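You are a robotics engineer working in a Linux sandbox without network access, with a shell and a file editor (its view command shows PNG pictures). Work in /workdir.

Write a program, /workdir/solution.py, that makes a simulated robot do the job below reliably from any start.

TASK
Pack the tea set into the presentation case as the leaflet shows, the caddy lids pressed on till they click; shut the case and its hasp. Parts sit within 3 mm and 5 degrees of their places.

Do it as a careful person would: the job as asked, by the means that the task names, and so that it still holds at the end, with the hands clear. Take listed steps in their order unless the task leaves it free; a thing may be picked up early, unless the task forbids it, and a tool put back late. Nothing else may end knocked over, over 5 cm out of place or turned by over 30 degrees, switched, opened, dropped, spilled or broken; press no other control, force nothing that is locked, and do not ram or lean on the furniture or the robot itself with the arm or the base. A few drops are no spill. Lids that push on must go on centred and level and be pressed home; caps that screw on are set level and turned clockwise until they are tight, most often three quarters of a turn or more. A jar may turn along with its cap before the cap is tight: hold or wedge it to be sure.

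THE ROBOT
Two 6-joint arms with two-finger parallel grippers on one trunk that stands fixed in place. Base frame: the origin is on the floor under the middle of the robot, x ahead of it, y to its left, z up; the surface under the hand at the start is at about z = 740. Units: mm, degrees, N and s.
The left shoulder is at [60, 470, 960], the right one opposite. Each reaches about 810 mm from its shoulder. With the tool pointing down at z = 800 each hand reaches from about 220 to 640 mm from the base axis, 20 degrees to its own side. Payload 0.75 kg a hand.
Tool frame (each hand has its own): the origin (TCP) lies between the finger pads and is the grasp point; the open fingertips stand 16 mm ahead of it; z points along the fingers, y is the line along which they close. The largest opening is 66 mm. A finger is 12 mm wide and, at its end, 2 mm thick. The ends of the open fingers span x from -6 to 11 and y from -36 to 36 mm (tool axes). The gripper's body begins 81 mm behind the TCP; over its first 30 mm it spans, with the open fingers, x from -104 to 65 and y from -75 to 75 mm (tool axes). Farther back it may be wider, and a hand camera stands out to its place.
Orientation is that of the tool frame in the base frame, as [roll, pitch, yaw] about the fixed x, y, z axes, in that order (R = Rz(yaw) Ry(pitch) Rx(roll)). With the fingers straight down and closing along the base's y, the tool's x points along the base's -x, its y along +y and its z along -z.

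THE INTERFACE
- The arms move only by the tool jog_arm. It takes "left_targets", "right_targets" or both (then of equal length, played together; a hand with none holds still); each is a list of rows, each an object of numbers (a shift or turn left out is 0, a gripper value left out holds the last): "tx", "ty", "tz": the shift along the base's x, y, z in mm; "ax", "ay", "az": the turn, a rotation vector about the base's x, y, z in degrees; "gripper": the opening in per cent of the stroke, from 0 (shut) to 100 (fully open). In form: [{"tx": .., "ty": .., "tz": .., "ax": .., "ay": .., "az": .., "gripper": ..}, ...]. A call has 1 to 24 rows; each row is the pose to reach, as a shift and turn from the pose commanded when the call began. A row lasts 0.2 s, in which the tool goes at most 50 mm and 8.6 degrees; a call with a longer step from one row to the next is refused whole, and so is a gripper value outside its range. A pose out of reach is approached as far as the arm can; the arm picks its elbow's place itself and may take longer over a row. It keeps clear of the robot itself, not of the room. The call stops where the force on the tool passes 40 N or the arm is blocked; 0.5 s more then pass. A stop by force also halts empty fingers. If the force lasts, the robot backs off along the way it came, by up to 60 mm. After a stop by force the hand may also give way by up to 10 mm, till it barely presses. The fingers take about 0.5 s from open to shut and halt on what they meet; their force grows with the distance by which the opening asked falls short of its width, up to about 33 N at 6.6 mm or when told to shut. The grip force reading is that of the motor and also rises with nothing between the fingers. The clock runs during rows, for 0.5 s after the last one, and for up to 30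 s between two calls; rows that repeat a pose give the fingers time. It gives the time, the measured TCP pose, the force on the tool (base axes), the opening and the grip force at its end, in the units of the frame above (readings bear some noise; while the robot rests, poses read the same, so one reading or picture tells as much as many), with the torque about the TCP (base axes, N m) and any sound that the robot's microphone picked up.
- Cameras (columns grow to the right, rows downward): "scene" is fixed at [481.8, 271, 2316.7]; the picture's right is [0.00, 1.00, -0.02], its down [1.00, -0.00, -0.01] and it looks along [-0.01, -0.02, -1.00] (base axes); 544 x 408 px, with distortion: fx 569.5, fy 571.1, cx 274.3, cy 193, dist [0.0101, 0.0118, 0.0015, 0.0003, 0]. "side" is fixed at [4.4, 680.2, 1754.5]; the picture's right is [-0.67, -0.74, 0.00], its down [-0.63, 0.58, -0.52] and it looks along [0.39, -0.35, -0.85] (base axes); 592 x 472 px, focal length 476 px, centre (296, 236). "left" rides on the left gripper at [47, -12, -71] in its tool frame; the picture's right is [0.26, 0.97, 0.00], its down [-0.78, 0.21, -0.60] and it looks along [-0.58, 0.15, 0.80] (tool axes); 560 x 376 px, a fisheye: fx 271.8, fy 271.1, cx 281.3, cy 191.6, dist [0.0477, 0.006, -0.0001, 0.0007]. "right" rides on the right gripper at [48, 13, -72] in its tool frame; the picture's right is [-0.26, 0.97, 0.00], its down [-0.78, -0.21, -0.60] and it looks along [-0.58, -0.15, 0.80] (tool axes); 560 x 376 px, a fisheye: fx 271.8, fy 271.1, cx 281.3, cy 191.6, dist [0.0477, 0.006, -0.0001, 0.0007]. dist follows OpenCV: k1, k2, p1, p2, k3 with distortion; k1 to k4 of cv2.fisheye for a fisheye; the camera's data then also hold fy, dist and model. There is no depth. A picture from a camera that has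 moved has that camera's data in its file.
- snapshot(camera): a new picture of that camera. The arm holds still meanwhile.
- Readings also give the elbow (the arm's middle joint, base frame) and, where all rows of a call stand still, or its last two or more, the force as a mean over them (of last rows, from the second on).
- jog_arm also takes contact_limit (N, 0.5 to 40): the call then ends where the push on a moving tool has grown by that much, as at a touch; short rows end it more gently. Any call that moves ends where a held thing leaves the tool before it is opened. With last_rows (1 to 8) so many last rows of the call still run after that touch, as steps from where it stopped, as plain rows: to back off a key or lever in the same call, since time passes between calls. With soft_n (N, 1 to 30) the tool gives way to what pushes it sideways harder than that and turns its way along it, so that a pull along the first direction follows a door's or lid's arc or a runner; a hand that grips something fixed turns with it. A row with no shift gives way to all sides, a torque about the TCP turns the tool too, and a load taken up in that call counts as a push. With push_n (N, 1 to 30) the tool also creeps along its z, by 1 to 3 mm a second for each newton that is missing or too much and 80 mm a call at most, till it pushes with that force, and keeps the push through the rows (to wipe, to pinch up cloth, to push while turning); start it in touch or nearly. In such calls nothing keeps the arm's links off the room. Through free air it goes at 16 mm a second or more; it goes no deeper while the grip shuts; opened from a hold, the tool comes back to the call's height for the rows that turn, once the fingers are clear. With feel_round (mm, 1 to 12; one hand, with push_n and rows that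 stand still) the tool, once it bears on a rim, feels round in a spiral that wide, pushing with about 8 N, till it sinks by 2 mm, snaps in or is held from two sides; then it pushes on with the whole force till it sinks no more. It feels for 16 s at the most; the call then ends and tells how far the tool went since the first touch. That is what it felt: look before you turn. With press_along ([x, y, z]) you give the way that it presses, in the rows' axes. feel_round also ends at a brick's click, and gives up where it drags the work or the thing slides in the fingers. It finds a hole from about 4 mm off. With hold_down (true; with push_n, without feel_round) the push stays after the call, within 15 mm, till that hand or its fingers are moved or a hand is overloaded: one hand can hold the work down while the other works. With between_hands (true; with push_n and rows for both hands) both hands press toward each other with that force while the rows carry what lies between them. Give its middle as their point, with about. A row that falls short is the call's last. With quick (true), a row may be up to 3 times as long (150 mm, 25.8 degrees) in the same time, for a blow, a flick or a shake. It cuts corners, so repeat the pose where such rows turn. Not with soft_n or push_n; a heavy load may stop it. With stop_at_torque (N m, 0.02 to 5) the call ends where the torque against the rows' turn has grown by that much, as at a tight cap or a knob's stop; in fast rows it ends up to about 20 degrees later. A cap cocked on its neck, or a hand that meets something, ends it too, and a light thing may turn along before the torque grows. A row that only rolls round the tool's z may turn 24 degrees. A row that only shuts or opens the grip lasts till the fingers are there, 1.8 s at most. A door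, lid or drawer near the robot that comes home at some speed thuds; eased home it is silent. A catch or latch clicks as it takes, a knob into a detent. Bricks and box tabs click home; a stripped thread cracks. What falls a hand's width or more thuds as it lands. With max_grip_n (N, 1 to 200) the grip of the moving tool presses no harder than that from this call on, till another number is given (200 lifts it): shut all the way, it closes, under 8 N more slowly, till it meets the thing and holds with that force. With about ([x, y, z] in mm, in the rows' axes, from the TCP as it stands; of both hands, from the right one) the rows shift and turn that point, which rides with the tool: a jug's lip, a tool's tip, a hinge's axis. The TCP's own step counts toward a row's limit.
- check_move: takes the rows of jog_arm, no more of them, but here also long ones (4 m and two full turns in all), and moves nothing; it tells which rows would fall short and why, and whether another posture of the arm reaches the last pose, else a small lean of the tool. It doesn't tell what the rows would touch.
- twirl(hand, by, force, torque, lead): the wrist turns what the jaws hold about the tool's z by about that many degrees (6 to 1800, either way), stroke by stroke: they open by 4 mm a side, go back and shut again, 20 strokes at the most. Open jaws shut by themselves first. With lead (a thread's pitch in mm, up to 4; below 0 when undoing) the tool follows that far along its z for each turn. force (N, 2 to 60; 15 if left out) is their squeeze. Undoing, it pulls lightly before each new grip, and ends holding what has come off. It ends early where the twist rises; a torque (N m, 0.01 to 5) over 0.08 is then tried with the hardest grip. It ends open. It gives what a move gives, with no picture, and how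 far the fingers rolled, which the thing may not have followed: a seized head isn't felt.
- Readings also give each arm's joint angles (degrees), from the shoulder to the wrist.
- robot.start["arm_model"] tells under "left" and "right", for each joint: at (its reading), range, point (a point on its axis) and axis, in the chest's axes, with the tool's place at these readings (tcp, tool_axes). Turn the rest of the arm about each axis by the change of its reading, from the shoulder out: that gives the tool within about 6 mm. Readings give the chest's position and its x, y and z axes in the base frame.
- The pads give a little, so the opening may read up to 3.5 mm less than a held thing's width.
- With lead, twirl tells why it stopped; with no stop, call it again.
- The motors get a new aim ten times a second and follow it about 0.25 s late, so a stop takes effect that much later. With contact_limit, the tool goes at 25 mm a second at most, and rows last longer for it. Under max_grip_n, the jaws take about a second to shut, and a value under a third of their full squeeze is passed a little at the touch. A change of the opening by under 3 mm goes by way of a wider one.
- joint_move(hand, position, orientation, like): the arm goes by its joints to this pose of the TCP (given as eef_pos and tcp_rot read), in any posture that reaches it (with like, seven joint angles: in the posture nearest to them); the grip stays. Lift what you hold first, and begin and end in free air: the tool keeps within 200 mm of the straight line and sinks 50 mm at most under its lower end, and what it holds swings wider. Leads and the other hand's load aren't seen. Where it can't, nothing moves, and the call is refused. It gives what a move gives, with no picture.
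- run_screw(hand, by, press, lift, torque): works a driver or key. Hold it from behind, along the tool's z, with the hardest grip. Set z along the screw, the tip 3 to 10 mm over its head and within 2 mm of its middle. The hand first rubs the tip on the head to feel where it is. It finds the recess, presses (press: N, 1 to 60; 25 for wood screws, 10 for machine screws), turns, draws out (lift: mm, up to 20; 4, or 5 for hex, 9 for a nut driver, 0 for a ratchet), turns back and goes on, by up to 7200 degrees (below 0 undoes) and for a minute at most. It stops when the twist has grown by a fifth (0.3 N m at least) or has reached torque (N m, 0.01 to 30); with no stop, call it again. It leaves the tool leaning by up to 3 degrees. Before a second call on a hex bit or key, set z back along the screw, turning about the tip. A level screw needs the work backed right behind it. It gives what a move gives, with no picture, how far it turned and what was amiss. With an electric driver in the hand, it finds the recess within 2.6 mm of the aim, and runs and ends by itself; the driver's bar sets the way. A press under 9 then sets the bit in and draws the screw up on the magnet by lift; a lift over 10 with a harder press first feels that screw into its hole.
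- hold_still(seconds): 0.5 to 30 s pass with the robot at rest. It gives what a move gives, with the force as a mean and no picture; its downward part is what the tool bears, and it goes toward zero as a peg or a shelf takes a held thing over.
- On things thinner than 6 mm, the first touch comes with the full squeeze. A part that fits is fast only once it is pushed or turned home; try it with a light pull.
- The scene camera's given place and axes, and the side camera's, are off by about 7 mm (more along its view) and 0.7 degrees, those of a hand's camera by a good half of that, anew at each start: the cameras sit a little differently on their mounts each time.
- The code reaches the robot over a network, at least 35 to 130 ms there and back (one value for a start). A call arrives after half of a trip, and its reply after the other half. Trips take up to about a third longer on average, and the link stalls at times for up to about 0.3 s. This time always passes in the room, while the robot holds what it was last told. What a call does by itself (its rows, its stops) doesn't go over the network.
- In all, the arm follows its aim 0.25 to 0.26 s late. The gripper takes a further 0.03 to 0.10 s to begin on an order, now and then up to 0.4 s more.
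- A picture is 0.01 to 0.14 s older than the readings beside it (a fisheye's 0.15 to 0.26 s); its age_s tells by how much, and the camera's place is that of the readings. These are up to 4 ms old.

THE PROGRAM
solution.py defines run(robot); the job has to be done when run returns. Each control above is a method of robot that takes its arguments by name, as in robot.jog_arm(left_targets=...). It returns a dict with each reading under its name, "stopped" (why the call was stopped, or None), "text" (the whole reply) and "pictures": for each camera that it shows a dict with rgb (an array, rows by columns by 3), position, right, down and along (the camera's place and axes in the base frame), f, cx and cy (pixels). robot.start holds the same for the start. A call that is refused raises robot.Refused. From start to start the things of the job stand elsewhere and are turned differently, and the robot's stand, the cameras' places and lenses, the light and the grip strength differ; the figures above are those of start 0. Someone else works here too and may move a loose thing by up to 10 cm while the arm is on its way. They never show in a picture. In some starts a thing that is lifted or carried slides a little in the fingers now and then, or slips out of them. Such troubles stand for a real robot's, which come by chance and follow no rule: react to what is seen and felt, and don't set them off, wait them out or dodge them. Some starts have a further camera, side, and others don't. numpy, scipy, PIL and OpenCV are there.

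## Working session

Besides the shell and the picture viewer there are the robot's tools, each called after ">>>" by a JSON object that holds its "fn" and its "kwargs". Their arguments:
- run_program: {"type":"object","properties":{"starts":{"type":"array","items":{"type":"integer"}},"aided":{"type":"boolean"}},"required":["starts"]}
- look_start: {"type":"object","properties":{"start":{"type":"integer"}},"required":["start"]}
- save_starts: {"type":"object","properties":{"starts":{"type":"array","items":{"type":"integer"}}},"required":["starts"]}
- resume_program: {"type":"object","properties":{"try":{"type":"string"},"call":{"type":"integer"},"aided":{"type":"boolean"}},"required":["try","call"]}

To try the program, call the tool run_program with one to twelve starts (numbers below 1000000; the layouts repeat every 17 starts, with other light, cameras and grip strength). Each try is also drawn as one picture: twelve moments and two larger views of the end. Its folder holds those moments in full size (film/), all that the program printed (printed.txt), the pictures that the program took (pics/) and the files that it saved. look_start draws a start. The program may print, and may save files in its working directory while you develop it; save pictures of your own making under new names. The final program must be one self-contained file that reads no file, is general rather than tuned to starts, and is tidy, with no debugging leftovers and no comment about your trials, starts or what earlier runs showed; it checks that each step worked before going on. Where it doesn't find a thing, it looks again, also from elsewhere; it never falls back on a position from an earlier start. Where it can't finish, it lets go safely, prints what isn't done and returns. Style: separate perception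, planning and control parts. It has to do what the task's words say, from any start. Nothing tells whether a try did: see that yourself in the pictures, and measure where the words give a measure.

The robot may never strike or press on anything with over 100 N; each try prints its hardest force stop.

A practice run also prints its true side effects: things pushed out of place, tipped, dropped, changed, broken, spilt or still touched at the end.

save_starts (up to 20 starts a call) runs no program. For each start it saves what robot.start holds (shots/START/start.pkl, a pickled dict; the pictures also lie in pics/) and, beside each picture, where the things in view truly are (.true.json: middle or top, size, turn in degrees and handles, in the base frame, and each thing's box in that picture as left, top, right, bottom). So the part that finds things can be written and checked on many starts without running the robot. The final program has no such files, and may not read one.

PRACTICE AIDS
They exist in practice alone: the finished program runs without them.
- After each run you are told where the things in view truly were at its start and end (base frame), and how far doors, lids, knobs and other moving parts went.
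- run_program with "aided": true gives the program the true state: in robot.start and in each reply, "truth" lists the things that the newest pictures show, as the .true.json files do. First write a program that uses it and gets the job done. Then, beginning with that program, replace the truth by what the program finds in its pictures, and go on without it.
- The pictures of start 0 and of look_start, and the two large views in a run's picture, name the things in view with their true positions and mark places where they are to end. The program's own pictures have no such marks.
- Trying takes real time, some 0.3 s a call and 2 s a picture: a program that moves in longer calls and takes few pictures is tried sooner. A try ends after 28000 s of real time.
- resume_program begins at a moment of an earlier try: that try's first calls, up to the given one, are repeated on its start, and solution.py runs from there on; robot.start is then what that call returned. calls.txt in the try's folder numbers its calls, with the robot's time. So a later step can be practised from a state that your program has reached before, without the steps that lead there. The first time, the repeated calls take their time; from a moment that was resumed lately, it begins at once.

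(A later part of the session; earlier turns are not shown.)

```bash
cd /workdir; cat runs/016_start9/log.txt | cut -c1-220
```

```text
== checkpoint 34 teapot t 66.4 cpu 41
 leg teapot left risk 0.76 lean 10 tilt 0 final
   hover #38 teapot merit 0.53 d [ 0.1  1.4  0.2  0.  -0.  12.6] tilt 0.0 {'l': '36/40'} 
   near [-0.1 -0.7 -0.6]
   goal [ 0.6 -2.1  0.4]
   grip [-0.5 -1.7 -0.1] gap 58.4 width 59.45
   put risk 0.35647003914520753
   held #47 teapot merit 0.50 d [ 0.1 -0.1 -3.   0.7  0.5 -0.2] tilt 2.1 {'c': '86/97', 'l': '27/29'} 
   above [-0.4  2.  -5.6]
   held #49 teapot merit 0.49 d [ 0. -0. -0. -0.  0.  0.] tilt 0.6 {'c': '90/107', 'l': '28/29'} 
   above [-0.5  2.1 -1.4]
   settled 0.5894654538588309 [-0.1 -0.6  0.3]
   lowered [ 0.5 -1.7 23.2] entry 31.0
   seated [ 4.4 -5.1 16.1]
   left #59 teapot merit 0.24 d [0.3 1.7 1.2 1.  0.1 0. ] tilt 1.0 {'c': '114/139', 'l': '37/50'} 
== checkpoint 59 pitcher t 140.6 cpu 43
 leg pitcher left risk 0.67 lean 30 tilt 0 final
   hover #63 pitcher merit 0.88 d [ 0.6  0.5  0.4  0.   0.  -0. ] tilt 0.0 {'c': '155/174', 'l': '48/59'} 
   near [-3.2  0.9 -1.3]
   goal [-2.   2.7 -1.3]
   grip [-0.9  1.5  0.1] gap 51.1 width 51.48451443569554
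   put risk 0.2272319301225762
   held #73 pitcher merit 0.56 d [ 0.4 -0.3  0.4  1.3  0.9 -0.1] tilt 3.0 {'c': '64/74', 'r': '2/7'} 
   above [-2.8 -0.7 -7.4]
   held #75 pitcher merit 0.65 d [ 0.4 -0.4 -0.1 -0.2 -0.3 -0. ] tilt 0.5 {'c': '67/74'} 
   above [-1.4 -1.  -0.8]
   settled 0.3756095134683661 [ 0.3 -0.2  0.3]
   lowered [-0.1  0.5 18.2] entry 28.0
   seated [ 0.  -2.3  1.1]
   left #82 pitcher merit 0.76 d [-0.9 -0.8  0.7  0.   0.   0. ] tilt 0.0 {'c': '87/100'} 
== checkpoint 82 infuser t 180.5 cpu 44
 leg infuser left risk 0.31 lean 10 tilt 0 final
   hover #84 infuser merit 0.79 d [-1.7 -0.6 -0.1  0.   0.  -0. ] tilt 0.0 {'c': '57/65', 'l': '22/25'} 
   near [0.1 0.2 2.8]
   goal [-2.4  1.9 -2.5]
   grip [0.3 0.1 0.8] gap 44.8 width 45.78947368421053
   put risk 0.13916754792838856
   held #91 infuser merit 0.44 d [-2.2  6.2  4.2 18.8  8.6 -1.1] tilt 21.5 {'c': '61/76', 'l': '2/10'} 
   above [ 0.   3.5 -3.8]
   held #93 infuser merit 0.43 d [-1.2  2.5  2.2  0.8 -0.2 -0.5] tilt 1.5 {'c': '52/64'} 
   above [0.4 0.6 2. ]
   settled 0.5811442720582978 [0.4 0.  0.9]
   lowered [-0.3 -2.1 27.2] entry 31.0
   seated [ 4.9 -6.4 13.9]
   call 99 jog_arm {'stopped': 'stopped in row 3 (left hand): the held thing left the tool; the commanded pose is now the measured one', 'stopped in row 3 (left hand)': 'the held thing left the tool; the commanded pose i
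   left #100 infuser merit 0.34 d [-0.3 -0.4 30.9 -0.8 -0.4  0. ] tilt 0.9 {'c': '30/68', 'l': '0/6'} 
== checkpoint 100 sieve t 204.3 cpu 45
 leg sieve left risk 0.61 lean 30 tilt 0 final
   hover #102 sieve merit 0.76 d [ 0.  -0.7  0.   0.   0.   0. ] tilt 0.0 {'c': '42/47', 'l': '42/45'} 
   near [-1.  -0.6  0.1]
   goal [-1.  -0.1 -1. ]
   grip [ 0.6 -0.7 -0.7] gap 54.9 width 55.6
   put risk 0.20223236230147276
   held #108 sieve merit 0.49 d [ 0.4 -0.9  1.1 -1.8 -1.4  0. ] tilt 2.3 {'c': '56/63'} 
   above [ 0.8  0.1 -0.7]
   held #110 sieve merit 0.58 d [ 0.7 -0.6 -0.   1.3  1.   0. ] tilt 1.8 {'c': '55/59', 'r': '1/6'} 
   above [-0.8  1.2 -6.7]
   settled 1.2043776160545963 [-0.6  1.   0.6]
   lowered [ 0.1 -1.4  5.1] entry 8.0
   felt round 1.3 [-0.1 -1.3  2.4]
   seated [-0.3 -1.5 -0.9]
   left #121 sieve merit 0.74 d [-0.8 -1.4 -1.5  0.1  0.2  0. ] tilt 0.2 {'c': '101/114', 'r': '7/16'} 
== checkpoint 121 teapot lid t 235.8 cpu 46
 leg teapot lid left risk 0.49 lean 14 tilt 27 final
   hover #123 teapot lid merit 0.71 d [-0.5 -2.1  0.4 -1.9 -0.4  6.6] tilt 25.7 {'l': '39/43'} 
   near [-0.2  2.6  1.7]
   goal [-1.3  2.7  0.7]
   grip [-0.3  0.7  0.9] gap 11.7 width 13.0
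   put risk 0.16404736864345074
   held #132 teapot lid merit 0.27 d [ 8.9  0.7 -0.4 -0.1 -6.7  0.2] tilt 4.3 {'c': '81/95', 'l': '11/12'} 
   above [-5.5 -9.7 -1.8]
   held #134 teapot lid merit 0.22 d [ 1.9  0.4 -0.1  1.1 -5.1  0. ] tilt 4.7 {'c': '94/112', 'l': '9/10'} 
   above [-6.2 -9.8  0.6]
   settled 0.5317823804593256 [-0.2  0.3  0.8]
   lowered [ 1.3 -3.1 11. ] entry 7.0
   felt round 1.3 [ 3.8 -1.7 11.4]
   felt round 2.6 [ 4.4 -1.8 11.1]
   seated [ 4.1 -1.8 10.4]
   call 142 jog_arm {'left hand out of reach, approached as far as the arm can': "row 1 (row 1: the arm can't take that pose from this posture; short by 0.0 mm and 5.0 degrees)"}
   left #144 teapot lid merit 0.13 d [ 0.5 -3.8  7.4  1.5 -1.   0. ] tilt 1.8 {'c': '33/125', 'l': '10/11'} ['case']
== checkpoint 144 red caddy t 273.9 cpu 48
 leg red caddy left risk 0.64 lean 0 tilt 0 [296.   2. 740.]
   hover #147 red caddy merit 0.73 d [-0.2 -1.2 -0.3  0.  -0.  -0.1] tilt 0.0 {'c': '0/13', 'l': '35/36'} 
   near [-1.3  3.5  1.4]
   goal [-1.6  1.1  0.6]
   grip [-1.6  1.2  0.3] gap 40.6 width 41.93636363636364
   put risk 0.055427906140642885
   held #156 red caddy merit 0.83 d [-0.1  0.5  0.4  0.5  0.1  0.1] tilt 1.5 {'c': '38/110'} ['case']
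   above [ 2.   2.5 -2.5]
   held #158 red caddy merit 0.83 d [-0.   0.  -0.   0.1 -0.  -0. ] tilt 0.5 {'c': '24/96'} ['case']
   above [-0.8  2.1 -1.9]
   settled 0.522572412245371 [0.5 0.1 0.4]
   lowered [ 0.8 -0.9  1.3] entry 0.0
   seated [ 1.4 -2.1  0.8]
   left #165 red caddy merit 0.76 d [-3.7 -4.9 -0.5 -0.  -0.  -1.7] tilt 0.0 {'c': '106/210', 'l': '10/23', 'r': '0/17'} 
 leg red caddy right risk 0.28 lean 10 tilt 0 final
   hover #168 red caddy merit 0.58 d [ 5.3  2.4  0.  -0.   0.  -0.4] tilt 0.0 {'c': '15/45', 'l': '29/33'} 
   near [ 2.1 -0.8 -1.5]
   goal [-1.7  1.8  3.4]
   grip [1.1 0.5 0.5] gap 40.7 width 41.93636363636364
   put risk 0.07448749234734145
   held #177 red caddy merit 0.63 d [-0.2 -1.5 -2.  -2.3  0.5 -0.1] tilt 2.0 {'c': '8/69', 'l': '2/10'} ['case']
   above [-0.7 -0.6 -5.3]
   held #179 red caddy merit 0.47 d [ 0.1  0.6  0.2  6.1 -1.6 -0.4] tilt 6.0 {'c': '7/65', 'l': '4/9'} ['case']
   above [0.2 3.  3.1]
   settled 0.6593389210105413 [ 0.   0.7 -0. ]
   lowered [ 3.3  1.9 26.6] entry 28.0
   felt round 1.3 [ 3.8  2.3 26.7]
   felt round 2.6 [ 3.4  2.6 26.7]
   seated [ 5.7  5.4 19.1]
   call 188 jog_arm {'right hand out of reach, approached as far as the arm can': "row 1 (row 1: the arm can't take that pose from this posture; short by 0.0 mm and 3.0 degrees)"}
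   left #190 red caddy merit 0.23 d [ 0.4 -0.6 -0.8 -0.1  0.8 -0. ] tilt 0.8 {'c': '6/63', 'l': '13/14'} ['case']
== checkpoint 190 green caddy t 352.2 cpu 50
 leg green caddy left risk 0.58 lean 0 tilt 0 [296.   2. 740.]
   hover #193 green caddy merit 0.67 d [ 0.2 -1.8 -0.1  0.  -0.  -0. ] tilt 0.0 {'l': '29/30'} 
   near [-2.1  1.3 -2. ]
   goal [1.  0.8 2.2]
   grip [0.7 0.8 1.4] gap 40.6 width 41.93636363636364
   put risk 0.05467000571605793
   held #203 green caddy merit 0.85 d [-0.3  0.8 -0.3  0.6  0.2 -0. ] tilt 1.1 {'c': '40/114'} ['case']
   above [ 1.6  2.4 -1.9]
   held #205 green caddy merit 0.85 d [ 0.   0.  -0.1  0.  -0.  -0. ] tilt 0.3 {'c': '25/88'} ['case']
   above [ 0.9 -0.5  0.6]
   settled 0.9766705367887031 [ 0.3 -0.7  1.1]
   lowered [ 1.1 -1.2  0.6] entry 0.0
   left #214 green caddy merit 0.76 d [ 1.1 -0.9 -0.1  0.  -0.   0. ] tilt 0.0 {'c': '68/168', 'l': '6/11', 'r': '1/23'} ['case', 'right board']
 leg green caddy right risk 0.22 lean 0 tilt 0 final
   hover #217 green caddy merit 0.69 d [ 1.7  0.8 -0.3  0.  -0.   1.3] tilt 0.0 {'c': '24/81', 'l': '7/32'} ['case', 'left board']
   near [ 3.3 -2.2 -2.5]
   goal [ 0.3  0.7 -0.7]
   grip [ 0.4  0.7 -1. ] gap 40.5 width 41.93636363636364
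   put risk 0.06340771530882783
   held #225 green caddy merit 0.73 d [ 0.3 -1.3 -1.2 -1.5  0.7  0.1] tilt 4.0 {'c': '7/136', 'l': '39/40'} ['case']
   above [-1.5  3.9 -4.2]
   held #227 green caddy merit 0.78 d [-0.  -0.2 -0.1 -0.3  0.1  0. ] tilt 0.9 {'c': '30/134', 'l': '4/24'} ['case']
   above [-0.7  1.7 -2.3]
   settled 0.39159004240660333 [-0.3  0.1  0.3]
   lowered [-0.1  0.9 27.2] entry 28.0
   felt round 1.3 [ 2.   2.3 27.7]
   felt round 2.6 [ 3.2  2.4 27.8]
   seated [ 7.6  5.3 21.3]
   call 236 jog_arm {'right hand out of reach, approached as far as the arm can': "row 1 (row 1: the arm can't take that pose from this posture; short by 0.0 mm and 3.0 degrees)"}
   left #238 green caddy merit 0.31 d [ 2.7 -0.7  0.3 -0.4 -0.   0. ] tilt 0.4 {'c': '6/140', 'l': '43/44'} ['case']
== checkpoint 238 red lid t 430.6 cpu 53
 leg red lid left risk 0.73 lean 0 tilt 0 [296.   2. 740.]
   hover #242 red lid merit 0.77 d [ 0.4 -0.9 -0.   0.  -0.  -0. ] tilt 0.0 {'l': '67/68'} 
   near [-6.6  4.1 -2.1]
   goal [-3.4  1.3 -1.7]
   grip [-0.  -0.3 -1. ] gap 41.7 width 42.62900763358778
   put risk 0.05486936399703456
   held #254 red lid merit 0.96 d [-0.8  1.3  0.9  1.2  1.1  0.1] tilt 4.9 {'c': '17/64'} ['case']
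   above [3.3 1.  0.2]
   held #256 red lid merit 0.98 d [-0.   0.   0.  -0.2  0.1 -0. ] tilt 0.6 {'c': '7/30'} 
   above [ 1.4 -0.1  0.9]
   settled 0.5047247537986801 [ 0.4 -0.3 -0.3]
   lowered [ 0.7 -1.1  0.8] entry 0.0
   left #263 red lid merit 0.80 d [ 0.9 -0.9 -0.1  0.   0.  -0. ] tilt 0.0 {'c': '30/100', 'r': '10/16'} ['case']
 leg red lid right risk 0.34 lean 10 tilt 0 final
   hover #266 red lid merit 0.82 d [ 2.2 -0.1  0.  -0.  -0.   0. ] tilt 0.0 {'c': '0/36', 'l': '61/66'} ['case']
   near [ 2.8 -2.7 -4. ]
   goal [-0.8 -1.4  1.2]
   grip [-0.4  0.1  1.3] gap 42.0 width 42.62900763358778
   put risk 0.09103830423869526
   held #276 red lid merit 0.78 d [-0.4 -0.8  0.4 -0.6  0.8 -0.1] tilt 1.6 {'c': '4/50', 'r': '10/11'} ['case']
   above [2.7 0.3 5.8]
   held #278 red lid merit 0.65 d [ 0.2  0.2  0.2  1.6 -0.8  0.1] tilt 2.5 {'c': '3/35', 'r': '7/9'} ['case']
   above [ 2.4 -1.9  5.7]
   settled 2.817884439738422 [ 2.  -1.6  2.2]
   lowered [ 7.  -0.8 15.6] entry 12.5
   felt round 1.3 [ 6.2 -2.1 14.4]
   felt round 2.6 [ 6.3 -2.7 13.1]
   seated [ 6.6 -2.7 11.5]
   left #290 red lid merit 0.14 d [-0.5 -0.1 -0.1  0.  -0.3  0. ] tilt 0.3 {'c': '4/67', 'l': '17/21', 'r': '9/10'} ['case']
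== checkpoint 290 green lid t 516.1 cpu 55
 leg green lid left risk 0.66 lean 0 tilt 0 [296.   2. 740.]
   hover #293 green lid merit 0.82 d [ 0.4 -1.8  0.6 -0.   0.   3. ] tilt 0.0 {'c': '0/18', 'l': '65/66'} ['case']
   near [1.1 6.2 1.8]
   goal [-1.7  3.2 -0.4]
   grip [ 2.  -0.1  1. ] gap 42.1 width 42.62900763358778
   put risk 0.05464177283451431
   held #304 green lid merit 0.96 d [ 0.  -0.1  1.1  0.6  1.4 -0.1] tilt 4.4 {'c': '5/25'} 
   above [ 2.3  2.5 -2.5]
   held #306 green lid merit 0.97 d [-0.1 -0.  -0.  -0.   0.4  0. ] tilt 1.1 {'c': '8/29'} 
   above [1.6 1.5 0.6]
   settled 0.34939904129699967 [0.3 0.2 0. ]
   lowered [0.9 0.  0.2] entry 0.0
   left #315 green lid merit 0.77 d [ 1.6 -0.3 -0.2  0.   0.  -0.6] tilt 0.0 {'c': '28/93', 'r': '10/15'} ['case']
 leg green lid right risk 0.30 lean 10 tilt 0 final
   hover #318 green lid merit 0.80 d [ 2.2 -0.2  0.2 -0.   0.   0. ] tilt 0.0 {'c': '0/36', 'l': '62/66'} ['case']
   near [ 0.3 -5.9 -6.2]
   goal [-0.3 -1.1 -1.9]
   grip [ 0.3  0.2 -2. ] gap 42.1 width 42.62900763358778
   put risk 0.08517578059588783
   held #328 green lid merit 0.86 d [-0.5  0.8 -0.7  0.2  0.8 -0.1] tilt 11.1 {'c': '15/53', 'r': '28/29'} ['case']
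   above [-8.4 -8.   6. ]
   held #330 green lid merit 0.80 d [-0.   0.1  0.1  0.   0.3 -0. ] tilt 1.9 {'c': '15/57', 'r': '27/30'} ['case']
   above [ 3.8 -1.3  8.8]
   settled 5.076437383913285 [ 3.3 -0.8  7.6]
   lowered [ 6.   2.1 22.8] entry 12.5
   call 337 jog_arm {'stopped': 'stopped in row 4 (right hand): the force on the tool passed its limit at 40 N (the readings are from after the stop); the commanded pose is now the measured one', 'stops so far': '1, the 
   felt round 1.3 [ 6.1  1.9 23.4]
   call 338 jog_arm {'stops so far': '1, the hardest at 40 N'}
   felt round 2.6 [10.8  5.2 21. ]
   call 339 jog_arm {'stops so far': '1, the hardest at 40 N'}
   seated [11.   6.  20.3]
   call 340 jog_arm {'stops so far': '1, the hardest at 40 N'}
   call 341 jog_arm {'stops so far': '1, the hardest at 40 N'}
   left #342 green lid merit 0.18 d [-0.9  0.5 12.4 -0.3 -0.5  0. ] tilt 0.5 {'c': '2/78', 'r': '55/58'} ['case']
== checkpoint 342 saucer 1 t 597.3 cpu 57
 leg saucer 1 left risk 0.27 lean 0 tilt 0 final
   call 343 jog_arm {'stops so far': '1, the hardest at 40 N'}
   call 344 jog_arm {'stops so far': '1, the hardest at 40 N'}
   hover #345 saucer merit 0.78 d [-0.4 -1.6 -0.2 -0.   0.  -0.2] tilt 0.0 {'c': '26/120', 'l': '20/26'} ['case']
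   call 346 jog_arm {'stops so far': '1, the hardest at 40 N'}
   near [3.7 3.2 0.8]
   call 347 jog_arm {'stops so far': '1, the hardest at 40 N'}
   call 348 jog_arm {'stops so far': '1, the hardest at 40 N'}
   call 349 jog_arm {'stops so far': '1, the hardest at 40 N'}
   call 350 jog_arm {'stops so far': '1, the hardest at 40 N'}
   goal [-0.1  0.7 -0.1]
   call 351 jog_arm {'stops so far': '1, the hardest at 40 N'}
   grip [ 0.1  0.6 -0.5] gap 54.1 width 55.95757575757576
   call 352 jog_arm {'stops so far': '1, the hardest at 40 N'}
   put risk 0.10755008372615342
   call 353 jog_arm {'stops so far': '1, the hardest at 40 N'}
   held #354 saucer merit 0.66 d [ 0.3 -0.4 -0.1 -0.2 -0.9  0. ] tilt 1.7 {'c': '2/67', 'l': '16/22'} ['case']
   call 355 jog_arm {'stops so far': '1, the hardest at 40 N'}
   above [-0.9 -2.4 -1.5]
   held #356 saucer merit 0.65 d [ 0.2 -0.3 -0.4 -0.1 -0.6 -0. ] tilt 0.2 {'c': '2/62', 'l': '16/22'} ['case']
   call 357 jog_arm {'stops so far': '1, the hardest at 40 N'}
   above [-0.8 -1.1 -0. ]
   call 358 jog_arm {'stops so far': '1, the hardest at 40 N'}
   settled 0.7264741261929192 [-0.1  0.7  0.1]
   call 359 jog_arm {'stops so far': '1, the hardest at 40 N'}
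   lowered [ 1.2 -0.9  6.8] entry 8.0
   call 360 jog_arm {'stops so far': '1, the hardest at 40 N'}
   felt round 1.3 [ 3.7 -3.1  6.9]
   call 361 jog_arm {'stops so far': '1, the hardest at 40 N'}
   felt round 2.6 [ 4.2 -3.9  6.9]
   call 362 jog_arm {'stops so far': '1, the hardest at 40 N'}
   seated [ 4.2 -4.   6.5]
   call 363 jog_arm {'stops so far': '1, the hardest at 40 N'}
   call 364 jog_arm {'stops so far': '1, the hardest at 40 N'}
   left #365 saucer merit 0.74 d [ 3.9 -2.7  8.5  1.7  1.4  0. ] tilt 2.2 {'c': '5/81', 'l': '26/27', 'r': '11/16'} ['case']
== checkpoint 365 saucer 2 t 634.0 cpu 59
 leg saucer 2 right risk 0.50 lean 10 tilt 0 final
   call 366 jog_arm {'stops so far': '1, the hardest at 40 N'}
   call 367 jog_arm {'stops so far': '1, the hardest at 40 N'}
   call 368 jog_arm {'stops so far': '1, the hardest at 40 N'}
   hover #369 saucer merit 0.76 d [-0.7  0.4  0.4  0.  -0.   0.9] tilt 0.0 {'c': '0/85', 'l': '65/76', 'r': '34/35'} ['case']
   call 370 jog_arm {'stops so far': '1, the hardest at 40 N'}
   near [-0.5 -2.6  2.2]
   call 371 jog_arm {'stops so far': '1, the hardest at 40 N'}
   call 372 jog_arm {'stops so far': '1, the hardest at 40 N'}
   call 373 jog_arm {'stops so far': '1, the hardest at 40 N'}
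   goal [ 0.9 -0.6  0.8]
   call 374 jog_arm {'stops so far': '1, the hardest at 40 N'}
   grip [ 1.5 -0.   0.8] gap 54.9 width 55.95757575757576
   call 375 jog_arm {'stops so far': '1, the hardest at 40 N'}
< truncated lines 260-275 >
... 2.6 [0.6 2.2 6.8]
   call 385 jog_arm {'stops so far': '1, the hardest at 40 N'}
   seated [0.5 2.3 6.8]
   call 386 jog_arm {'stops so far': '1, the hardest at 40 N'}
   call 387 jog_arm {'stops so far': '1, the hardest at 40 N'}
   left #388 saucer merit 0.77 d [ 1.3  3.8  6.2 -0.7 -0.9 -0. ] tilt 1.2 {'c': '1/54', 'l': '47/50'} ['case']
== checkpoint 388 saucer 3 t 673.3 cpu 60
 leg saucer 3 right risk 0.25 lean 0 tilt 0 final
   call 389 jog_arm {'stops so far': '1, the hardest at 40 N'}
   hover #390 saucer merit 0.78 d [-1.1 -1.2  0.4  0.  -0.   4.1] tilt 0.0 {'r': '49/50'} 
   call 391 jog_arm {'stops so far': '1, the hardest at 40 N'}
   near [-4.2  0.2 -0.3]
   call 392 jog_arm {'stops so far': '1, the hardest at 40 N'}
   call 393 jog_arm {'stops so far': '1, the hardest at 40 N'}
   call 394 jog_arm {'stops so far': '1, the hardest at 40 N'}
   goal [-1.   0.6  0.9]
   call 395 jog_arm {'stops so far': '1, the hardest at 40 N'}
   grip [0.8 0.5 0.7] gap 54.8 width 55.95757575757576
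   call 396 jog_arm {'stops so far': '1, the hardest at 40 N'}
   put risk 0.07774610063298601
   call 397 jog_arm {'stops so far': '1, the hardest at 40 N'}
   held #398 saucer merit 0.68 d [ 1.3  0.8 -0.8 -1.4  1.3  0.1] tilt 2.5 {'c': '3/54'} ['case']
   call 399 jog_arm {'stops so far': '1, the hardest at 40 N'}
   above [ 1.4 -2.3 -3.5]
   held #400 saucer merit 0.68 d [-0.   0.2  0.4  0.9  0.6 -0. ] tilt 0.9 {'c': '3/49'} ['case']
   call 401 jog_arm {'stops so far': '1, the hardest at 40 N'}
   above [ 0.5 -0.2  0.8]
   settled 0.6806058622864993 [ 0.5 -0.2  0.8]
   call 402 jog_arm {'stops so far': '1, the hardest at 40 N'}
   lowered [1.6 0.8 5.9] entry 8.0
   call 403 jog_arm {'stops so far': '1, the hardest at 40 N'}
   felt round 1.3 [2.4 1.8 6.2]
   call 404 jog_arm {'stops so far': '1, the hardest at 40 N'}
   felt round 2.6 [2.5 2.  6.1]
   call 405 jog_arm {'stops so far': '1, the hardest at 40 N'}
   seated [2.7 2.1 5.6]
   call 406 jog_arm {'stops so far': '1, the hardest at 40 N'}
   call 407 jog_arm {'stops so far': '1, the hardest at 40 N'}
   left #408 saucer merit 0.79 d [ 1.2  2.3  8.2 -0.5  0.6 -0. ] tilt 0.8 {'c': '12/67', 'l': '17/21', 'r': '6/7'} ['case']
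== checkpoint 408 saucer 4 t 704.2 cpu 61
 leg saucer 4 right risk 0.56 lean 6 tilt 14 final
   call 409 jog_arm {'stops so far': '1, the hardest at 40 N'}
   hover #410 saucer merit 0.71 d [-0.9 -1.   0.2  0.4 -1.6  0.4] tilt 15.9 {'r': '49/50'} 
   call 411 jog_arm {'stops so far': '1, the hardest at 40 N'}
   near [-4.3 -1.5 -1.1]
   call 412 jog_arm {'stops so far': '1, the hardest at 40 N'}
   call 413 jog_arm {'stops so far': '1, the hardest at 40 N'}
   goal [-0.1  0.5  1. ]
   call 414 jog_arm {'stops so far': '1, the hardest at 40 N'}
   grip [-0.9  0.1  0.6] gap 55.1 width 55.95757575757576
   call 415 jog_arm {'stops so far': '1, the hardest at 40 N'}
   put risk 0.1911884359740356
   call 416 jog_arm {'stops so far': '1, the hardest at 40 N'}
   call 417 jog_arm {'stops so far': '1, the hardest at 40 N'}
   held #418 saucer merit 0.78 d [ 0.5 -1.2  0.4 -2.7 -1.4  0. ] tilt 5.1 {'c': '0/63', 'r': '11/12'} ['case']
   call 419 jog_arm {'stops so far': '1, the hardest at 40 N'}
   above [-2.1  1.1 -4.4]
   held #420 saucer merit 0.72 d [-0.   0.7 -0.4  5.   1.8 -0.1] tilt 4.9 {'c': '0/60', 'r': '11/12'} ['case']
   call 421 jog_arm {'stops so far': '1, the hardest at 40 N'}
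   above [ 1.3 -0.3 -0.5]
   call 422 jog_arm {'stops so far': '1, the hardest at 40 N'}
   call 423 jog_arm {'stops so far': '1, the hardest at 40 N'}
   call 424 jog_arm {'stops so far': '1, the hardest at 40 N'}
   call 425 jog_arm {'stops so far': '1, the hardest at 40 N'}
   settled 1.6328771522237235 [-0.2 -1.5 -1.1]
   call 426 jog_arm {'stops so far': '1, the hardest at 40 N'}
   lowered [2.2 1.4 8.9] entry 8.0
   call 427 jog_arm {'stops so far': '1, the hardest at 40 N'}
   felt round 1.3 [3.  1.7 6.5]
   call 428 jog_arm {'stops so far': '1, the hardest at 40 N'}
   felt round 2.6 [3.1 2.1 6.1]
   call 429 jog_arm {'stops so far': '1, the hardest at 40 N'}
   seated [3.  2.1 5.9]
   call 430 jog_arm {'stops so far': '1, the hardest at 40 N'}
   call 431 jog_arm {'stops so far': '1, the hardest at 40 N'}
   left #432 saucer merit 0.83 d [ 2.   4.5  6.9  0.   0.1 -0. ] tilt 0.1 {'c': '0/65', 'r': '14/15'} ['case']
== checkpoint 432 cup 1 t 742.6 cpu 62
 leg cup 1 left risk 0.49 lean 20 tilt 0 final
   call 433 jog_arm {'stops so far': '1, the hardest at 40 N'}
   call 434 jog_arm {'stops so far': '1, the hardest at 40 N'}
   call 435 jog_arm {'stops so far': '1, the hardest at 40 N'}
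   hover #436 cup merit 0.71 d [-1.7 -0.3  0.4 -0.  -0.  -1.7] tilt 0.0 {'c': '0/36', 'r': '48/49'} ['case']
   call 437 jog_arm {'stops so far': '1, the hardest at 40 N'}
   near [ 5.9  3.7 -0.2]
   call 438 jog_arm {'stops so far': '1, the hardest at 40 N'}
   call 439 jog_arm {'stops so far': '1, the hardest at 40 N'}
   call 440 jog_arm {'stops so far': '1, the hardest at 40 N'}
   call 441 jog_arm {'stops so far': '1, the hardest at 40 N'}
   call 442 jog_arm {'stops so far': '1, the hardest at 40 N'}
   goal [-0.3 -0.5  3.7]
   call 443 jog_arm {'stops so far': '1, the hardest at 40 N'}
   grip [-0.8 -0.7  4. ] gap 48.5 width 49.6
   call 444 jog_arm {'stops so far': '1, the hardest at 40 N'}
   put risk 0.09552706417152926
   call 445 jog_arm {'stops so far': '1, the hardest at 40 N'}
   held #446 cup merit 0.59 d [ 3.  -2.3 -0.7 -1.3 -1.3 -0.1] tilt 2.0 {'c': '0/69', 'l': '30/31'} ['case']
   call 447 jog_arm {'stops so far': '1, the hardest at 40 N'}
   above [-0.4  1.   0.7]
   held #448 cup merit 0.56 d [-1.4  0.6  0.5  0.6  1.3 -0.1] tilt 1.6 {'c': '0/72', 'l': '28/29'} ['case']
   call 449 jog_arm {'stops so far': '1, the hardest at 40 N'}
   above [1.7 2.4 0.4]
   call 450 jog_arm {'stops so far': '1, the hardest at 40 N'}
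   call 451 jog_arm {'stops so far': '1, the hardest at 40 N'}
   settled 0.5422599554721111 [ 0.5  0.  -0.3]
   call 452 jog_arm {'stops so far': '1, the hardest at 40 N'}
   lowered [ 1.8 -1.8  6.8] entry 9.0
   call 453 jog_arm {'stops so far': '1, the hardest at 40 N'}
   felt round 1.3 [ 2.5 -2.5  7.4]
   call 454 jog_arm {'stops so far': '1, the hardest at 40 N'}
   felt round 2.6 [ 2.7 -2.7  7. ]
   call 455 jog_arm {'stops so far': '1, the hardest at 40 N'}
   seated [ 2.5 -2.5  6.5]
   call 456 jog_arm {'stops so far': '1, the hardest at 40 N'}
   call 457 jog_arm {'stops so far': '1, the hardest at 40 N'}
   left #458 cup merit 0.62 d [ 0.5 -0.1  9.1  1.1  0.1 -0. ] tilt 1.1 {'c': '3/77', 'l': '33/34'} ['case']
== checkpoint 458 cup 2 t 786.4 cpu 63
 leg cup 2 right risk 0.29 lean 10 tilt 0 final
   call 459 jog_arm {'stops so far': '1, the hardest at 40 N'}
   call 460 jog_arm {'stops so far': '1, the hardest at 40 N'}
   hover #461 cup merit 0.71 d [-0.3 -1.4  0.4  0.  -0.   7.2] tilt 0.0 {'c': '0/18', 'r': '34/35'} ['case']
   call 462 jog_arm {'stops so far': '1, the hardest at 40 N'}
   near [-2.   0.  -0.2]
   call 463 jog_arm {'stops so far': '1, the hardest at 40 N'}
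   call 464 jog_arm {'stops so far': '1, the hardest at 40 N'}
   goal [-1.1 -0.2 -0.2]
   call 465 jog_arm {'stops so far': '1, the hardest at 40 N'}
   grip [-0.2  1.  -0.2] gap 48.5 width 49.6
   call 466 jog_arm {'stops so far': '1, the hardest at 40 N'}
   put risk 0.08200673787978603
   call 467 jog_arm {'stops so far': '1, the hardest at 40 N'}
   held #468 cup merit 0.70 d [ 0.4  0.6 -0.6  0.3  0.   0. ] tilt 0.7 {'c': '0/21', 'l': '31/35'} ['case']
   call 469 jog_arm {'stops so far': '1, the hardest at 40 N'}
   above [ 3.3 -0.2 -0.4]
   held #470 cup merit 0.62 d [ 0.1  0.3 -0.   0.5 -0.2 -0. ] tilt 0.8 {'c': '0/22', 'l': '31/35'} ['case']
   call 471 jog_arm {'stops so far': '1, the hardest at 40 N'}
   above [ 2.7 -2.   2.1]
   call 472 jog_arm {'stops so far': '1, the hardest at 40 N'}
   call 473 jog_arm {'stops so far': '1, the hardest at 40 N'}
   call 474 jog_arm {'stops so far': '1, the hardest at 40 N'}
   call 475 jog_arm {'stops so far': '1, the hardest at 40 N'}
   settled 2.159931684756042 [1.9 1.  0.5]
   call 476 jog_arm {'stops so far': '1, the hardest at 40 N'}
   lowered [2.3 1.4 6.5] entry 9.0
   call 477 jog_arm {'stops so far': '1, the hardest at 40 N'}
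   felt round 1.3 [1.9 0.9 6.4]
   call 478 jog_arm {'stops so far': '1, the hardest at 40 N'}
   felt round 2.6 [-0.1  3.1  6.4]
   call 479 jog_arm {'stops so far': '1, the hardest at 40 N'}
   seated [0.1 3.4 6.2]
   call 480 jog_arm {'stops so far': '1, the hardest at 40 N'}
   call 481 jog_arm {'stops so far': '1, the hardest at 40 N'}
   left #482 cup merit 0.73 d [-0.4  3.6  8.  -0.1 -0.5 -0. ] tilt 0.5 {'c': '0/33', 'l': '47/50'} ['case']
== checkpoint 482 cup 3 t 824.9 cpu 65
 leg cup 3 right risk 0.51 lean 32 tilt 62 final
   call 483 jog_arm {'stops so far': '1, the hardest at 40 N'}
   call 484 jog_arm {'stops so far': '1, the hardest at 40 N'}
   hover #485 cup merit 0.59 d [ 0.8 -0.2  0.1  1.9  0.5 -2.6] tilt 63.3 {'c': '9/31', 'r': '50/59'} 
   call 486 jog_arm {'stops so far': '1, the hardest at 40 N'}
   near [-6.3 -2.1 -2.1]
   call 487 jog_arm {'stops so far': '1, the hardest at 40 N'}
   call 488 jog_arm {'stops so far': '1, the hardest at 40 N'}
   goal [-2.7 -1.7 -1.6]
   call 489 jog_arm {'stops so far': '1, the hardest at 40 N'}
   call 490 jog_arm {'stops so far': '1, the hardest at 40 N'}
   grip [ 0.6 -0.9  0.9] gap 48.4 width 49.6
   call 491 jog_arm {'stops so far': '1, the hardest at 40 N'}
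   put risk 0.16104980383132259
   call 492 jog_arm {'stops so far': '1, the hardest at 40 N'}
   call 493 jog_arm {'stops so far': '1, the hardest at 40 N'}
   held #494 cup merit 0.82 d [ 1.   2.6  2.1  3.2 -2.1  0.3] tilt 6.9 {'c': '0/30'} ['case']
   call 495 jog_arm {'stops so far': '1, the hardest at 40 N'}
   above [ 1.7 -1.1 -1. ]
   held #496 cup merit 0.85 d [ 0.8  0.4  0.2  0.9 -1.5  0.3] tilt 2.0 {'c': '15/56'} ['case']
   call 497 jog_arm {'stops so far': '1, the hardest at 40 N'}
   above [ 0.7 -0.9  0.7]
   call 498 jog_arm {'stops so far': '1, the hardest at 40 N'}
   settled 0.7159767747288742 [ 0.7 -0.1  0.2]
   call 499 jog_arm {'stops so far': '1, the hardest at 40 N'}
   lowered [2.2 1.8 7.4] entry 9.0
   call 500 jog_arm {'stops so far': '1, the hardest at 40 N'}
   felt round 1.3 [1.8 1.8 7.5]
   call 501 jog_arm {'stops so far': '1, the hardest at 40 N'}
   felt round 2.6 [2.7 3.5 7.2]
   call 502 jog_arm {'stops so far': '1, the hardest at 40 N'}
   seated [3.1 4.  6.9]
   call 503 jog_arm {'stops so far': '1, the hardest at 40 N'}
   call 504 jog_arm {'stops so far': '1, the hardest at 40 N'}
   left #505 cup merit 0.78 d [ 0.6  1.6  7.8 -1.   0.  -0. ] tilt 1.0 {'c': '16/60'} ['case']
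== checkpoint 505 cup 4 t 865.2 cpu 66
 leg cup 4 right risk 0.16 lean 0 tilt 0 final
   call 506 jog_arm {'stops so far': '1, the hardest at 40 N'}
   hover #507 cup merit 0.71 d [-1.1 -2.   0.1  0.   0.  -5.9] tilt 0.0 {'r': '17/18'} 
   call 508 jog_arm {'stops so far': '1, the hardest at 40 N'}
   near [-0.2  1.3  2.9]
   call 509 jog_arm {'stops so far': '1, the hardest at 40 N'}
   call 510 jog_arm {'stops so far': '1, the hardest at 40 N'}
   call 511 jog_arm {'stops so far': '1, the hardest at 40 N'}
   goal [-0.  -0.1  0.9]
   call 512 jog_arm {'stops so far': '1, the hardest at 40 N'}
   grip [-0.2 -0.3  0.6] gap 47.3 width 49.6
   call 513 jog_arm {'stops so far': '1, the hardest at 40 N'}
   put risk 0.05505112721486668
   call 514 jog_arm {'stops so far': '1, the hardest at 40 N'}
   held #515 cup merit 0.70 d [-0.5 -0.3  0.4  0.4 -0.1  0. ] tilt 0.4 {'c': '0/46', 'r': '25/26'} ['case']
   call 516 jog_arm {'stops so far': '1, the hardest at 40 N'}
   above [ 1.2 -1.1 -0.9]
   held #517 cup merit 0.74 d [ 0.   0.1  0.   0.2 -0.   0. ] tilt 0.3 {'c': '0/49', 'r': '22/24'} ['case']
   call 518 jog_arm {'stops so far': '1, the hardest at 40 N'}
   above [ 0.2 -1.4 -0.2]
   call 519 jog_arm {'stops so far': '1, the hardest at 40 N'}
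   call 520 jog_arm {'stops so far': '1, the hardest at 40 N'}
   call 521 jog_arm {'stops so far': '1, the hardest at 40 N'}
   call 522 jog_arm {'stops so far': '1, the hardest at 40 N'}
   settled 1.095001171994397 [-0.5 -0.7 -1.4]
   call 523 jog_arm {'stops so far': '1, the hardest at 40 N'}
   lowered [1.4 0.7 7. ] entry 9.0
   call 524 jog_arm {'stops so far': '1, the hardest at 40 N'}
   felt round 1.3 [2.  1.5 6.9]
   call 525 jog_arm {'stops so far': '1, the hardest at 40 N'}
   felt round 2.6 [2.  1.3 6.9]
   call 526 jog_arm {'stops so far': '1, the hardest at 40 N'}
   seated [3.  1.9 6.3]
   call 527 jog_arm {'stops so far': '1, the hardest at 40 N'}
   call 528 jog_arm {'stops so far': '1, the hardest at 40 N'}
   left #529 cup merit 0.80 d [ 2.2  2.1  8.5  0.2  0.4 -0. ] tilt 0.5 {'c': '0/64', 'r': '33/35'} ['case']
== checkpoint 529 scoop t 902.5 cpu 67
 leg scoop right risk 1.59 lean 10 tilt 0 final
   call 530 jog_arm {'stops so far': '1, the hardest at 40 N'}
   hover #531 scoop merit 0.76 d [ 5.5  2.3 -0.9  0.  -0.   0.1] tilt 0.0 {'r': '22/23'} 
   call 532 jog_arm {'stops so far': '1, the hardest at 40 N'}
   near [-1.1  2.6  2.1]
   call 533 jog_arm {'stops so far': '1, the hardest at 40 N'}
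   call 534 jog_arm {'stops so far': '1, the hardest at 40 N'}
   call 535 jog_arm {'stops so far': '1, the hardest at 40 N'}
   goal [-1.1 -0.2  2.3]
   call 536 jog_arm {'stops so far': '1, the hardest at 40 N'}
   grip [-0.7 -0.1  1.8] gap 23.0 width 25.6
   call 537 jog_arm {'stops so far': '1, the hardest at 40 N'}
   put risk 0.45216698997579463
   call 538 jog_arm {'stops so far': '1, the hardest at 40 N'}
   call 539 jog_arm {'stops so far': '1, the hardest at 40 N'}
   held #540 scoop merit 0.90 d [ 1.   0.2  0.1  3.9  0.4 -0.1] tilt 2.4 {'c': '0/20', 'l': '19/20'} ['case']
   call 541 jog_arm {'stops so far': '1, the hardest at 40 N'}
   above [-0.5  1.2 -0.6]
   held #542 scoop merit 0.91 d [ 0.1  0.2 -0.2  0.1 -0.3  0. ] tilt 0.2 {'c': '0/24', 'l': '18/19'} ['case']
   call 543 jog_arm {'stops so far': '1, the hardest at 40 N'}
   above [-0.4  0.7  0.5]
   call 544 jog_arm {'stops so far': '1, the hardest at 40 N'}
   settled 0.7804608398496107 [-0.6  0.4  0.8]
   call 545 jog_arm {'stops so far': '1, the hardest at 40 N'}
   lowered [1.8 3.  9.8] entry 6.0
   call 546 jog_arm {'stops so far': '1, the hardest at 40 N'}
   felt round 1.3 [2.6 4.1 9.6]
   call 547 jog_arm {'stops so far': '1, the hardest at 40 N'}
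   felt round 2.6 [2.6 3.8 9.6]
   call 548 jog_arm {'stops so far': '1, the hardest at 40 N'}
   seated [2.7 3.9 9.4]
   call 549 jog_arm {'stops so far': '1, the hardest at 40 N'}
   call 550 jog_arm {'stops so far': '1, the hardest at 40 N'}
   left #551 scoop merit 0.23 d [ 1.2 -0.  -0.1 -2.3  0.4 -1.9] tilt 2.3 {'c': '1/31', 'l': '29/30'} ['case']
== checkpoint 551 end t 938.6 cpu 69
   call 552 jog_arm {'stops so far': '1, the hardest at 40 N'}
```

```bash
cd /workdir; cat exp/mk.py exp/replay.py dev.py build py sol.py ed.py; ls runs; du -sh runs; df -h /workdir
```

```text
from dev import *
from sol import *
RUNS={int(os.path.basename(r).split('start')[1]):os.path.basename(r) for r in glob.glob('/workdir/runs/01[123]_start*')}
def truth_of(run):
    d={}
    for n,k,o in calls_of(run,False):
        for t in o.get('truth') or []: d[(t['name'],tuple(t['centre']))]=t
    return list(d.values())
def load(i):
    D=pickle.load(open(f'/workdir/exp/sv{i}.pkl','rb'))
    for v in D['views']+[D['top']]:
        v.image=cv2.GaussianBlur(v.raw.astype(np.float32),(0,0),0.6)*np.float32(v.gains); v.labels=materials(v.image)
    return D
class Fake:
    def __init__(s,start): s.start=start
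    def snapshot(s,**k): return s.o
if __name__=='__main__':
  for i in range(17):
    it=(c for c in calls_of(RUNS[i]) if c[0]!='note'); robot=Fake(next(it)[2]); rig=Rig(robot); views=[]
    rig.world.survey_from_above(rig.eyes.overhead(robot.start['pictures']['scene']))
    for n,k,o in it:
        robot.o=o
        if n=='jog_arm': rig.arms['right_targets' in k].take(o)
        elif k['camera']=='scene': top=rig.eyes.find_landmarks()
        else: views.append(rig.eyes.look(rig.arms[k['camera']=='right']))
    a=[v.astray for v in views if v.astray]
    for v in views: rig.eyes.relocate(v)
    if a: print('astray',a)
    top.place(rig.calibration.mount('scene'))
    print(i,len(views),' '.join('%d/%d'%tuple(np.sum(list(v.support.values()),0)) if v.support else '-' for v in views))
    for v in views+[top]:
        v.gains=(v.image/np.maximum(cv2.GaussianBlur(v.raw.astype(np.float32),(0,0),0.6),1e-6))[200,280]; del v.image, v.labels
    pickle.dump(dict(world=rig.world,views=views,top=top,truth=truth_of(RUNS[i])),open(f'exp/sv{i}.pkl','wb'))
def rig_of(i):
    D=load(i); rig=Rig(Fake(next(calls_of(RUNS[i]))[2])); W=D['world']; rig.world=W; rig.calibration=W.calibration; rig.eyes.world=W; rig.eyes.calibration=W.calibration
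    for a in rig.arms: a.calibration=W.calibration; a.angles=a.linkage.solve(rig.parking_pose(a))[0]
    S={s.name:s for s in TEA_SET}; W.parts=[Part(S[n],T,1.0) for n,T in pickle.load(open(f'/workdir/exp/parts{i}.pkl','rb'))]
    return rig,D
"replays a recorded run through solution.py in a scratch folder (valid as long as the same kinds of calls are made)"
import runpy
from dev import *
os.makedirs('/tmp/rp',exist_ok=True); os.chdir('/tmp/rp')
try: runpy.run_path('/workdir/solution.py')['run'](Replay(sys.argv[1]))
except (StopIteration,RuntimeError) as e: print('replay ended',repr(e))
import sys,glob,json,pickle,os
def load_src(*names):
    g={}
    for n in names or sorted(glob.glob('/workdir/src/*.py')):
        exec(compile(open(n).read(),n,'exec'),g)
    return g
def shot(i): return pickle.load(open(f'/workdir/shots/{i}/start.pkl','rb'))
def shot_truth(i):
    d={}
    for f in glob.glob(f'/workdir/shots/{i}/pics/*.true.json'):
        for t in json.load(open(f))['things']: d[(t['name'],tuple(t['centre']))]=t
    return list(d.values())
import numpy as np, cv2
np.set_printoptions(suppress=True,precision=2,linewidth=200)
def log_of(run): return pickle.load(open(f'/workdir/runs/{run}/log.pkl','rb'))
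def ortho(g,pic,T,F,xr,yr,z,s=3):
    xs=np.arange(xr[0],xr[1],1/s); ys=np.arange(yr[1],yr[0],-1/s)
    X,Y=np.meshgrid(xs,ys); P=np.stack([X,Y,0*X+z],-1)
    uv=g['Lens'](pic).project(g['apply'](g['inverse'](T)@F,P)).astype(np.float32)
    return cv2.remap(np.ascontiguousarray(pic['rgb'][...,::-1]),uv[...,0],uv[...,1],cv2.INTER_CUBIC)
def grid(im,xr,yr,s,step=20,col=(255,255,255)):
    o=im.copy()
    for x in range(int(np.ceil(xr[0]/step))*step,int(xr[1]),step):
        u=int(round((x-xr[0])*s)); cv2.line(o,(u,0),(u,o.shape[0]),col,1); cv2.putText(im,str(x),(u+1,10),0,0.35,(0,255,255))
    for y in range(int(np.ceil(yr[0]/step))*step,int(yr[1]),step):
        v=int(round((yr[1]-y)*s)); cv2.line(o,(0,v),(o.shape[1],v),col,1); cv2.putText(im,str(y),(1,v-1),0,0.35,(0,255,255))
    return cv2.addWeighted(im,0.8,o,0.2,0)
PAL=np.array([[0,0,0],[70,100,60],[200,200,200],[120,170,220],[0,220,255],[0,120,140],[30,70,160],[60,0,255],[0,90,255],[0,255,0],[0,150,90],[160,30,30],[255,150,60]],np.uint8)
def cal_of(g,run):
    D=pickle.load(open(f'/workdir/exp/cal_{run}.pkl','rb'))
    for r in D['views']:
        r['view']=g['View'](r['pic'],r['T'],r['G']); r['view'].hidden=r['hidden']
    return D
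def gaze(g,v,p,half,n=240,up=(0,0,1)):
    "pinhole crop looking at p; returns image and projector"
    z=g['unit'](p-v.eye); x=np.cross(z,up); x=g['unit'](x if np.linalg.norm(x)>.05 else np.cross(z,[1,0,0])); y=np.cross(z,x); d=np.linalg.norm(p-v.eye)
    s=(np.arange(n)+.5)/n*2*half-half; P=p+s[None,:,None]*x+s[:,None,None]*y
    uv=v.project(P).astype(np.float32); im=cv2.remap(np.ascontiguousarray(v.raw[...,::-1]),uv[...,0],uv[...,1],cv2.INTER_CUBIC)
    def pr(Q):
        q=Q-v.eye; q=q*(d/(q@z))[...,None]; return np.stack([(q@x+half)/2/half*n-.5,(q@y+half)/2/half*n-.5],-1)
    return im,pr
def calls_of(run,decode=True):
    f=open(run if '/' in run else f'/workdir/runs/{run}/calls.pkl','rb')
    while True:
        try: name,kw,o=pickle.load(f)
        except (EOFError,pickle.UnpicklingError): return
        if decode:
            for p in (o.get('pictures') or {}).values(): p['rgb']=cv2.imdecode(np.frombuffer(p['rgb'],np.uint8),1)
        yield name,kw,o
class Replay:
    class Refused(Exception): pass
    def __init__(s,run):
        s.it=(c for c in calls_of(run) if c[0]!='note'); s.start=next(s.it)[2]; s.n=0; s.last=s.start
    def note(s,*a,**k): pass
    def __getattr__(s,name):
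        def call(**kw):
            n,k,o=next(s.it); s.n+=1; s.last=o
            assert n==name,(s.n,n,name)
            return o
        return call
def draw(v,items,s=2.0,gain=1.2):
    "items: (points,colour)"
    im=cv2.resize(np.uint8(np.clip(v.image[...,::-1]*gain,0,255)),None,fx=s,fy=s,interpolation=cv2.INTER_CUBIC)
    for P,c in items:
        if len(P):
            for u in (v.project(P)+.5)*s-.5:
                if np.all(np.abs(u)<5000): cv2.circle(im,(int(round(u[0])),int(round(u[1]))),1,c,-1)
    return im
def crop(v,p,half=50,n=200,parts=(),hidden=None,labels=False,gain=1.15):
    import sol
    g=vars(sol); z=sol.unit(p-v.eye); x=np.cross(z,(0,0,1.)); x=sol.unit(x if np.linalg.norm(x)>.05 else np.cross(z,[1,0,0])); y=np.cross(z,x); d=np.linalg.norm(p-v.eye)
    s=(np.arange(n)+.5)/n*2*half-half; uv=v.project(p+s[None,:,None]*x+s[:,None,None]*y).astype(np.float32)
    im=cv2.remap(PAL[v.labels],uv[...,0],uv[...,1],cv2.INTER_NEAREST) if labels else np.uint8(np.clip(cv2.remap(np.ascontiguousarray(v.raw[...,::-1]),uv[...,0],uv[...,1],cv2.INTER_CUBIC)*gain,0,255))
    if hidden is not None: im[(cv2.remap(hidden,uv[...,0],uv[...,1],cv2.INTER_NEAREST)>0)&(np.indices((n,n)).sum(0)%6==0)]=(255,0,255)
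    for part in parts:
        Q=part if isinstance(part,np.ndarray) else sol.apply(part.T,part.shape.outline(sol.apply(sol.inverse(part.T),v.eye)).point)
        q=Q-v.eye; q=q*(d/(q@z))[...,None]
        for u in np.stack([(q@x+half)/2/half*n-.5,(q@y+half)/2/half*n-.5],-1): cv2.circle(im,(int(round(u[0]*4)),int(round(u[1]*4))),3,(0,0,255),-1,cv2.LINE_AA,2)
    return im
#!/bin/bash
cd /workdir; cat src/*.py "$@" > solution.py; python3 -m py_compile solution.py && wc -l solution.py
#!/bin/bash
OMP_NUM_THREADS=1 OPENBLAS_NUM_THREADS=1 PYTHONPATH=/workdir:/workdir/exp:$PYTHONPATH exec python3 "$@"
import glob as _glob
for _n in sorted(_glob.glob('/workdir/src/*.py')):
    exec(compile(open(_n).read(), _n, 'exec'), globals())
def sub(f,a,b):
    f='/workdir/'+f; s=open(f).read(); assert s.count(a)==1,(f,a,s.count(a)); open(f,'w').write(s.replace(a,b))
def cut(f,a,b,new=''):
    "replace from marker a up to (not including) marker b (None: end of file)"
    f='/workdir/'+f; s=open(f).read(); assert s.count(a)==1,(f,a,s.count(a)); i=s.index(a); j=len(s) if b is None else s.index(b,i+1); open(f,'w').write(s[:i]+new+s[j:])
def add(f,t): open('/workdir/'+f,'a').write(t)
002_start3
003_start0
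004_start10
004_start13
004_start14
004_start3
004_start4
004_start9
005_start0
005_start16
005_start4
005_start5
005_start7
005_start8
006_start12
006_start5
007_start13
007_start14
008_start14
008_start3
009_start3
010_start10
011_start0
011_start16
012_start1
012_start2
012_start3
012_start4
012_start5
012_start6
012_start7
012_start8
013_start10
013_start11
013_start12
013_start13
013_start14
013_start15
013_start9
014_start13
014_start9
015_start13
015_start9
016_start13
016_start9
905M	runs
Filesystem      Size  Used Avail Use% Mounted on
/dev/vda        252G  2.9G   79G   4% /
```

```bash
cd /workdir; grep -l -i "drag\|pinch" exp/e*.py; for r in 007_start13 007_start14 008_start14 008_start3; do echo == $r; ls runs/$r | head -20; tail -c 1200 runs/$r/printed.txt; done; cat exp/e6.py | head -50
```

```text
== 007_start13
calls.txt
film
film.png
log.pkl
log.txt
pics
printed.txt
solution.py
== 007_start14
calls.txt
film
film.png
log.pkl
log.txt
pics
printed.txt
solution.py
== 008_start14
calls.pkl
calls.txt
film
film.png
log.txt
pics
printed.txt
solution.py
== 008_start3
calls.pkl
calls.txt
film
film.png
log.txt
pics
printed.txt
solution.py

def run(robot):
    robot = Recorder(robot); S = robot.start
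    cal = Calibration(S, {s: Linkage(S, s) for s in SIDES})
    L = Arm(robot, 'left', cal)
    p = vec(400, 200, 900); az = L.linkage.azimuth(p); Rz = turn_z(-az)
    T0 = pose(p, tool_axes(az, 10, 0)); L.follow([T0])
    def err():
        d = difference(read_pose(robot.last, 'left'), T0); return np.r_[Rz @ d[:3], Rz @ d[3:]]
    for name, n, rest in (('fast', 2, 2), ('slow', 10, 2), ('long rest', 2, 12), ('no rest', 4, 0)):
        E = []
        for k in range(7):
            up = shifted(T0, vec(0, 0, 30))
            L.send([up] * 3 + [shifted(T0, vec(0, 0, 30 * (1 - (i + 1) / n))) for i in range(n)] + [T0] * rest); E.append(err())
        say(name, np.round(np.mean(E, 0), 2).tolist(), np.round(np.std(E, 0), 2).tolist())
    for k in range(6):
        L.send([T0] * 3); say('same', np.round(err(), 2).tolist())
    for k in range(6):
        L.send([shifted(T0, vec(0, 0, 0.01 * (k + 1)))] * 3); say('tiny', np.round(err(), 2).tolist())
    for sign in (1, -1):
      for k in range(10):
        s = 0.5 * (k + 1) if sign > 0 else 5 - 0.5 * (k + 1)
        L.send([shifted(T0, Rz.T @ vec(0, s, 0))] * 3); say('side', s, np.round(err(), 2).tolist())
    say(robot.last['text'])
```

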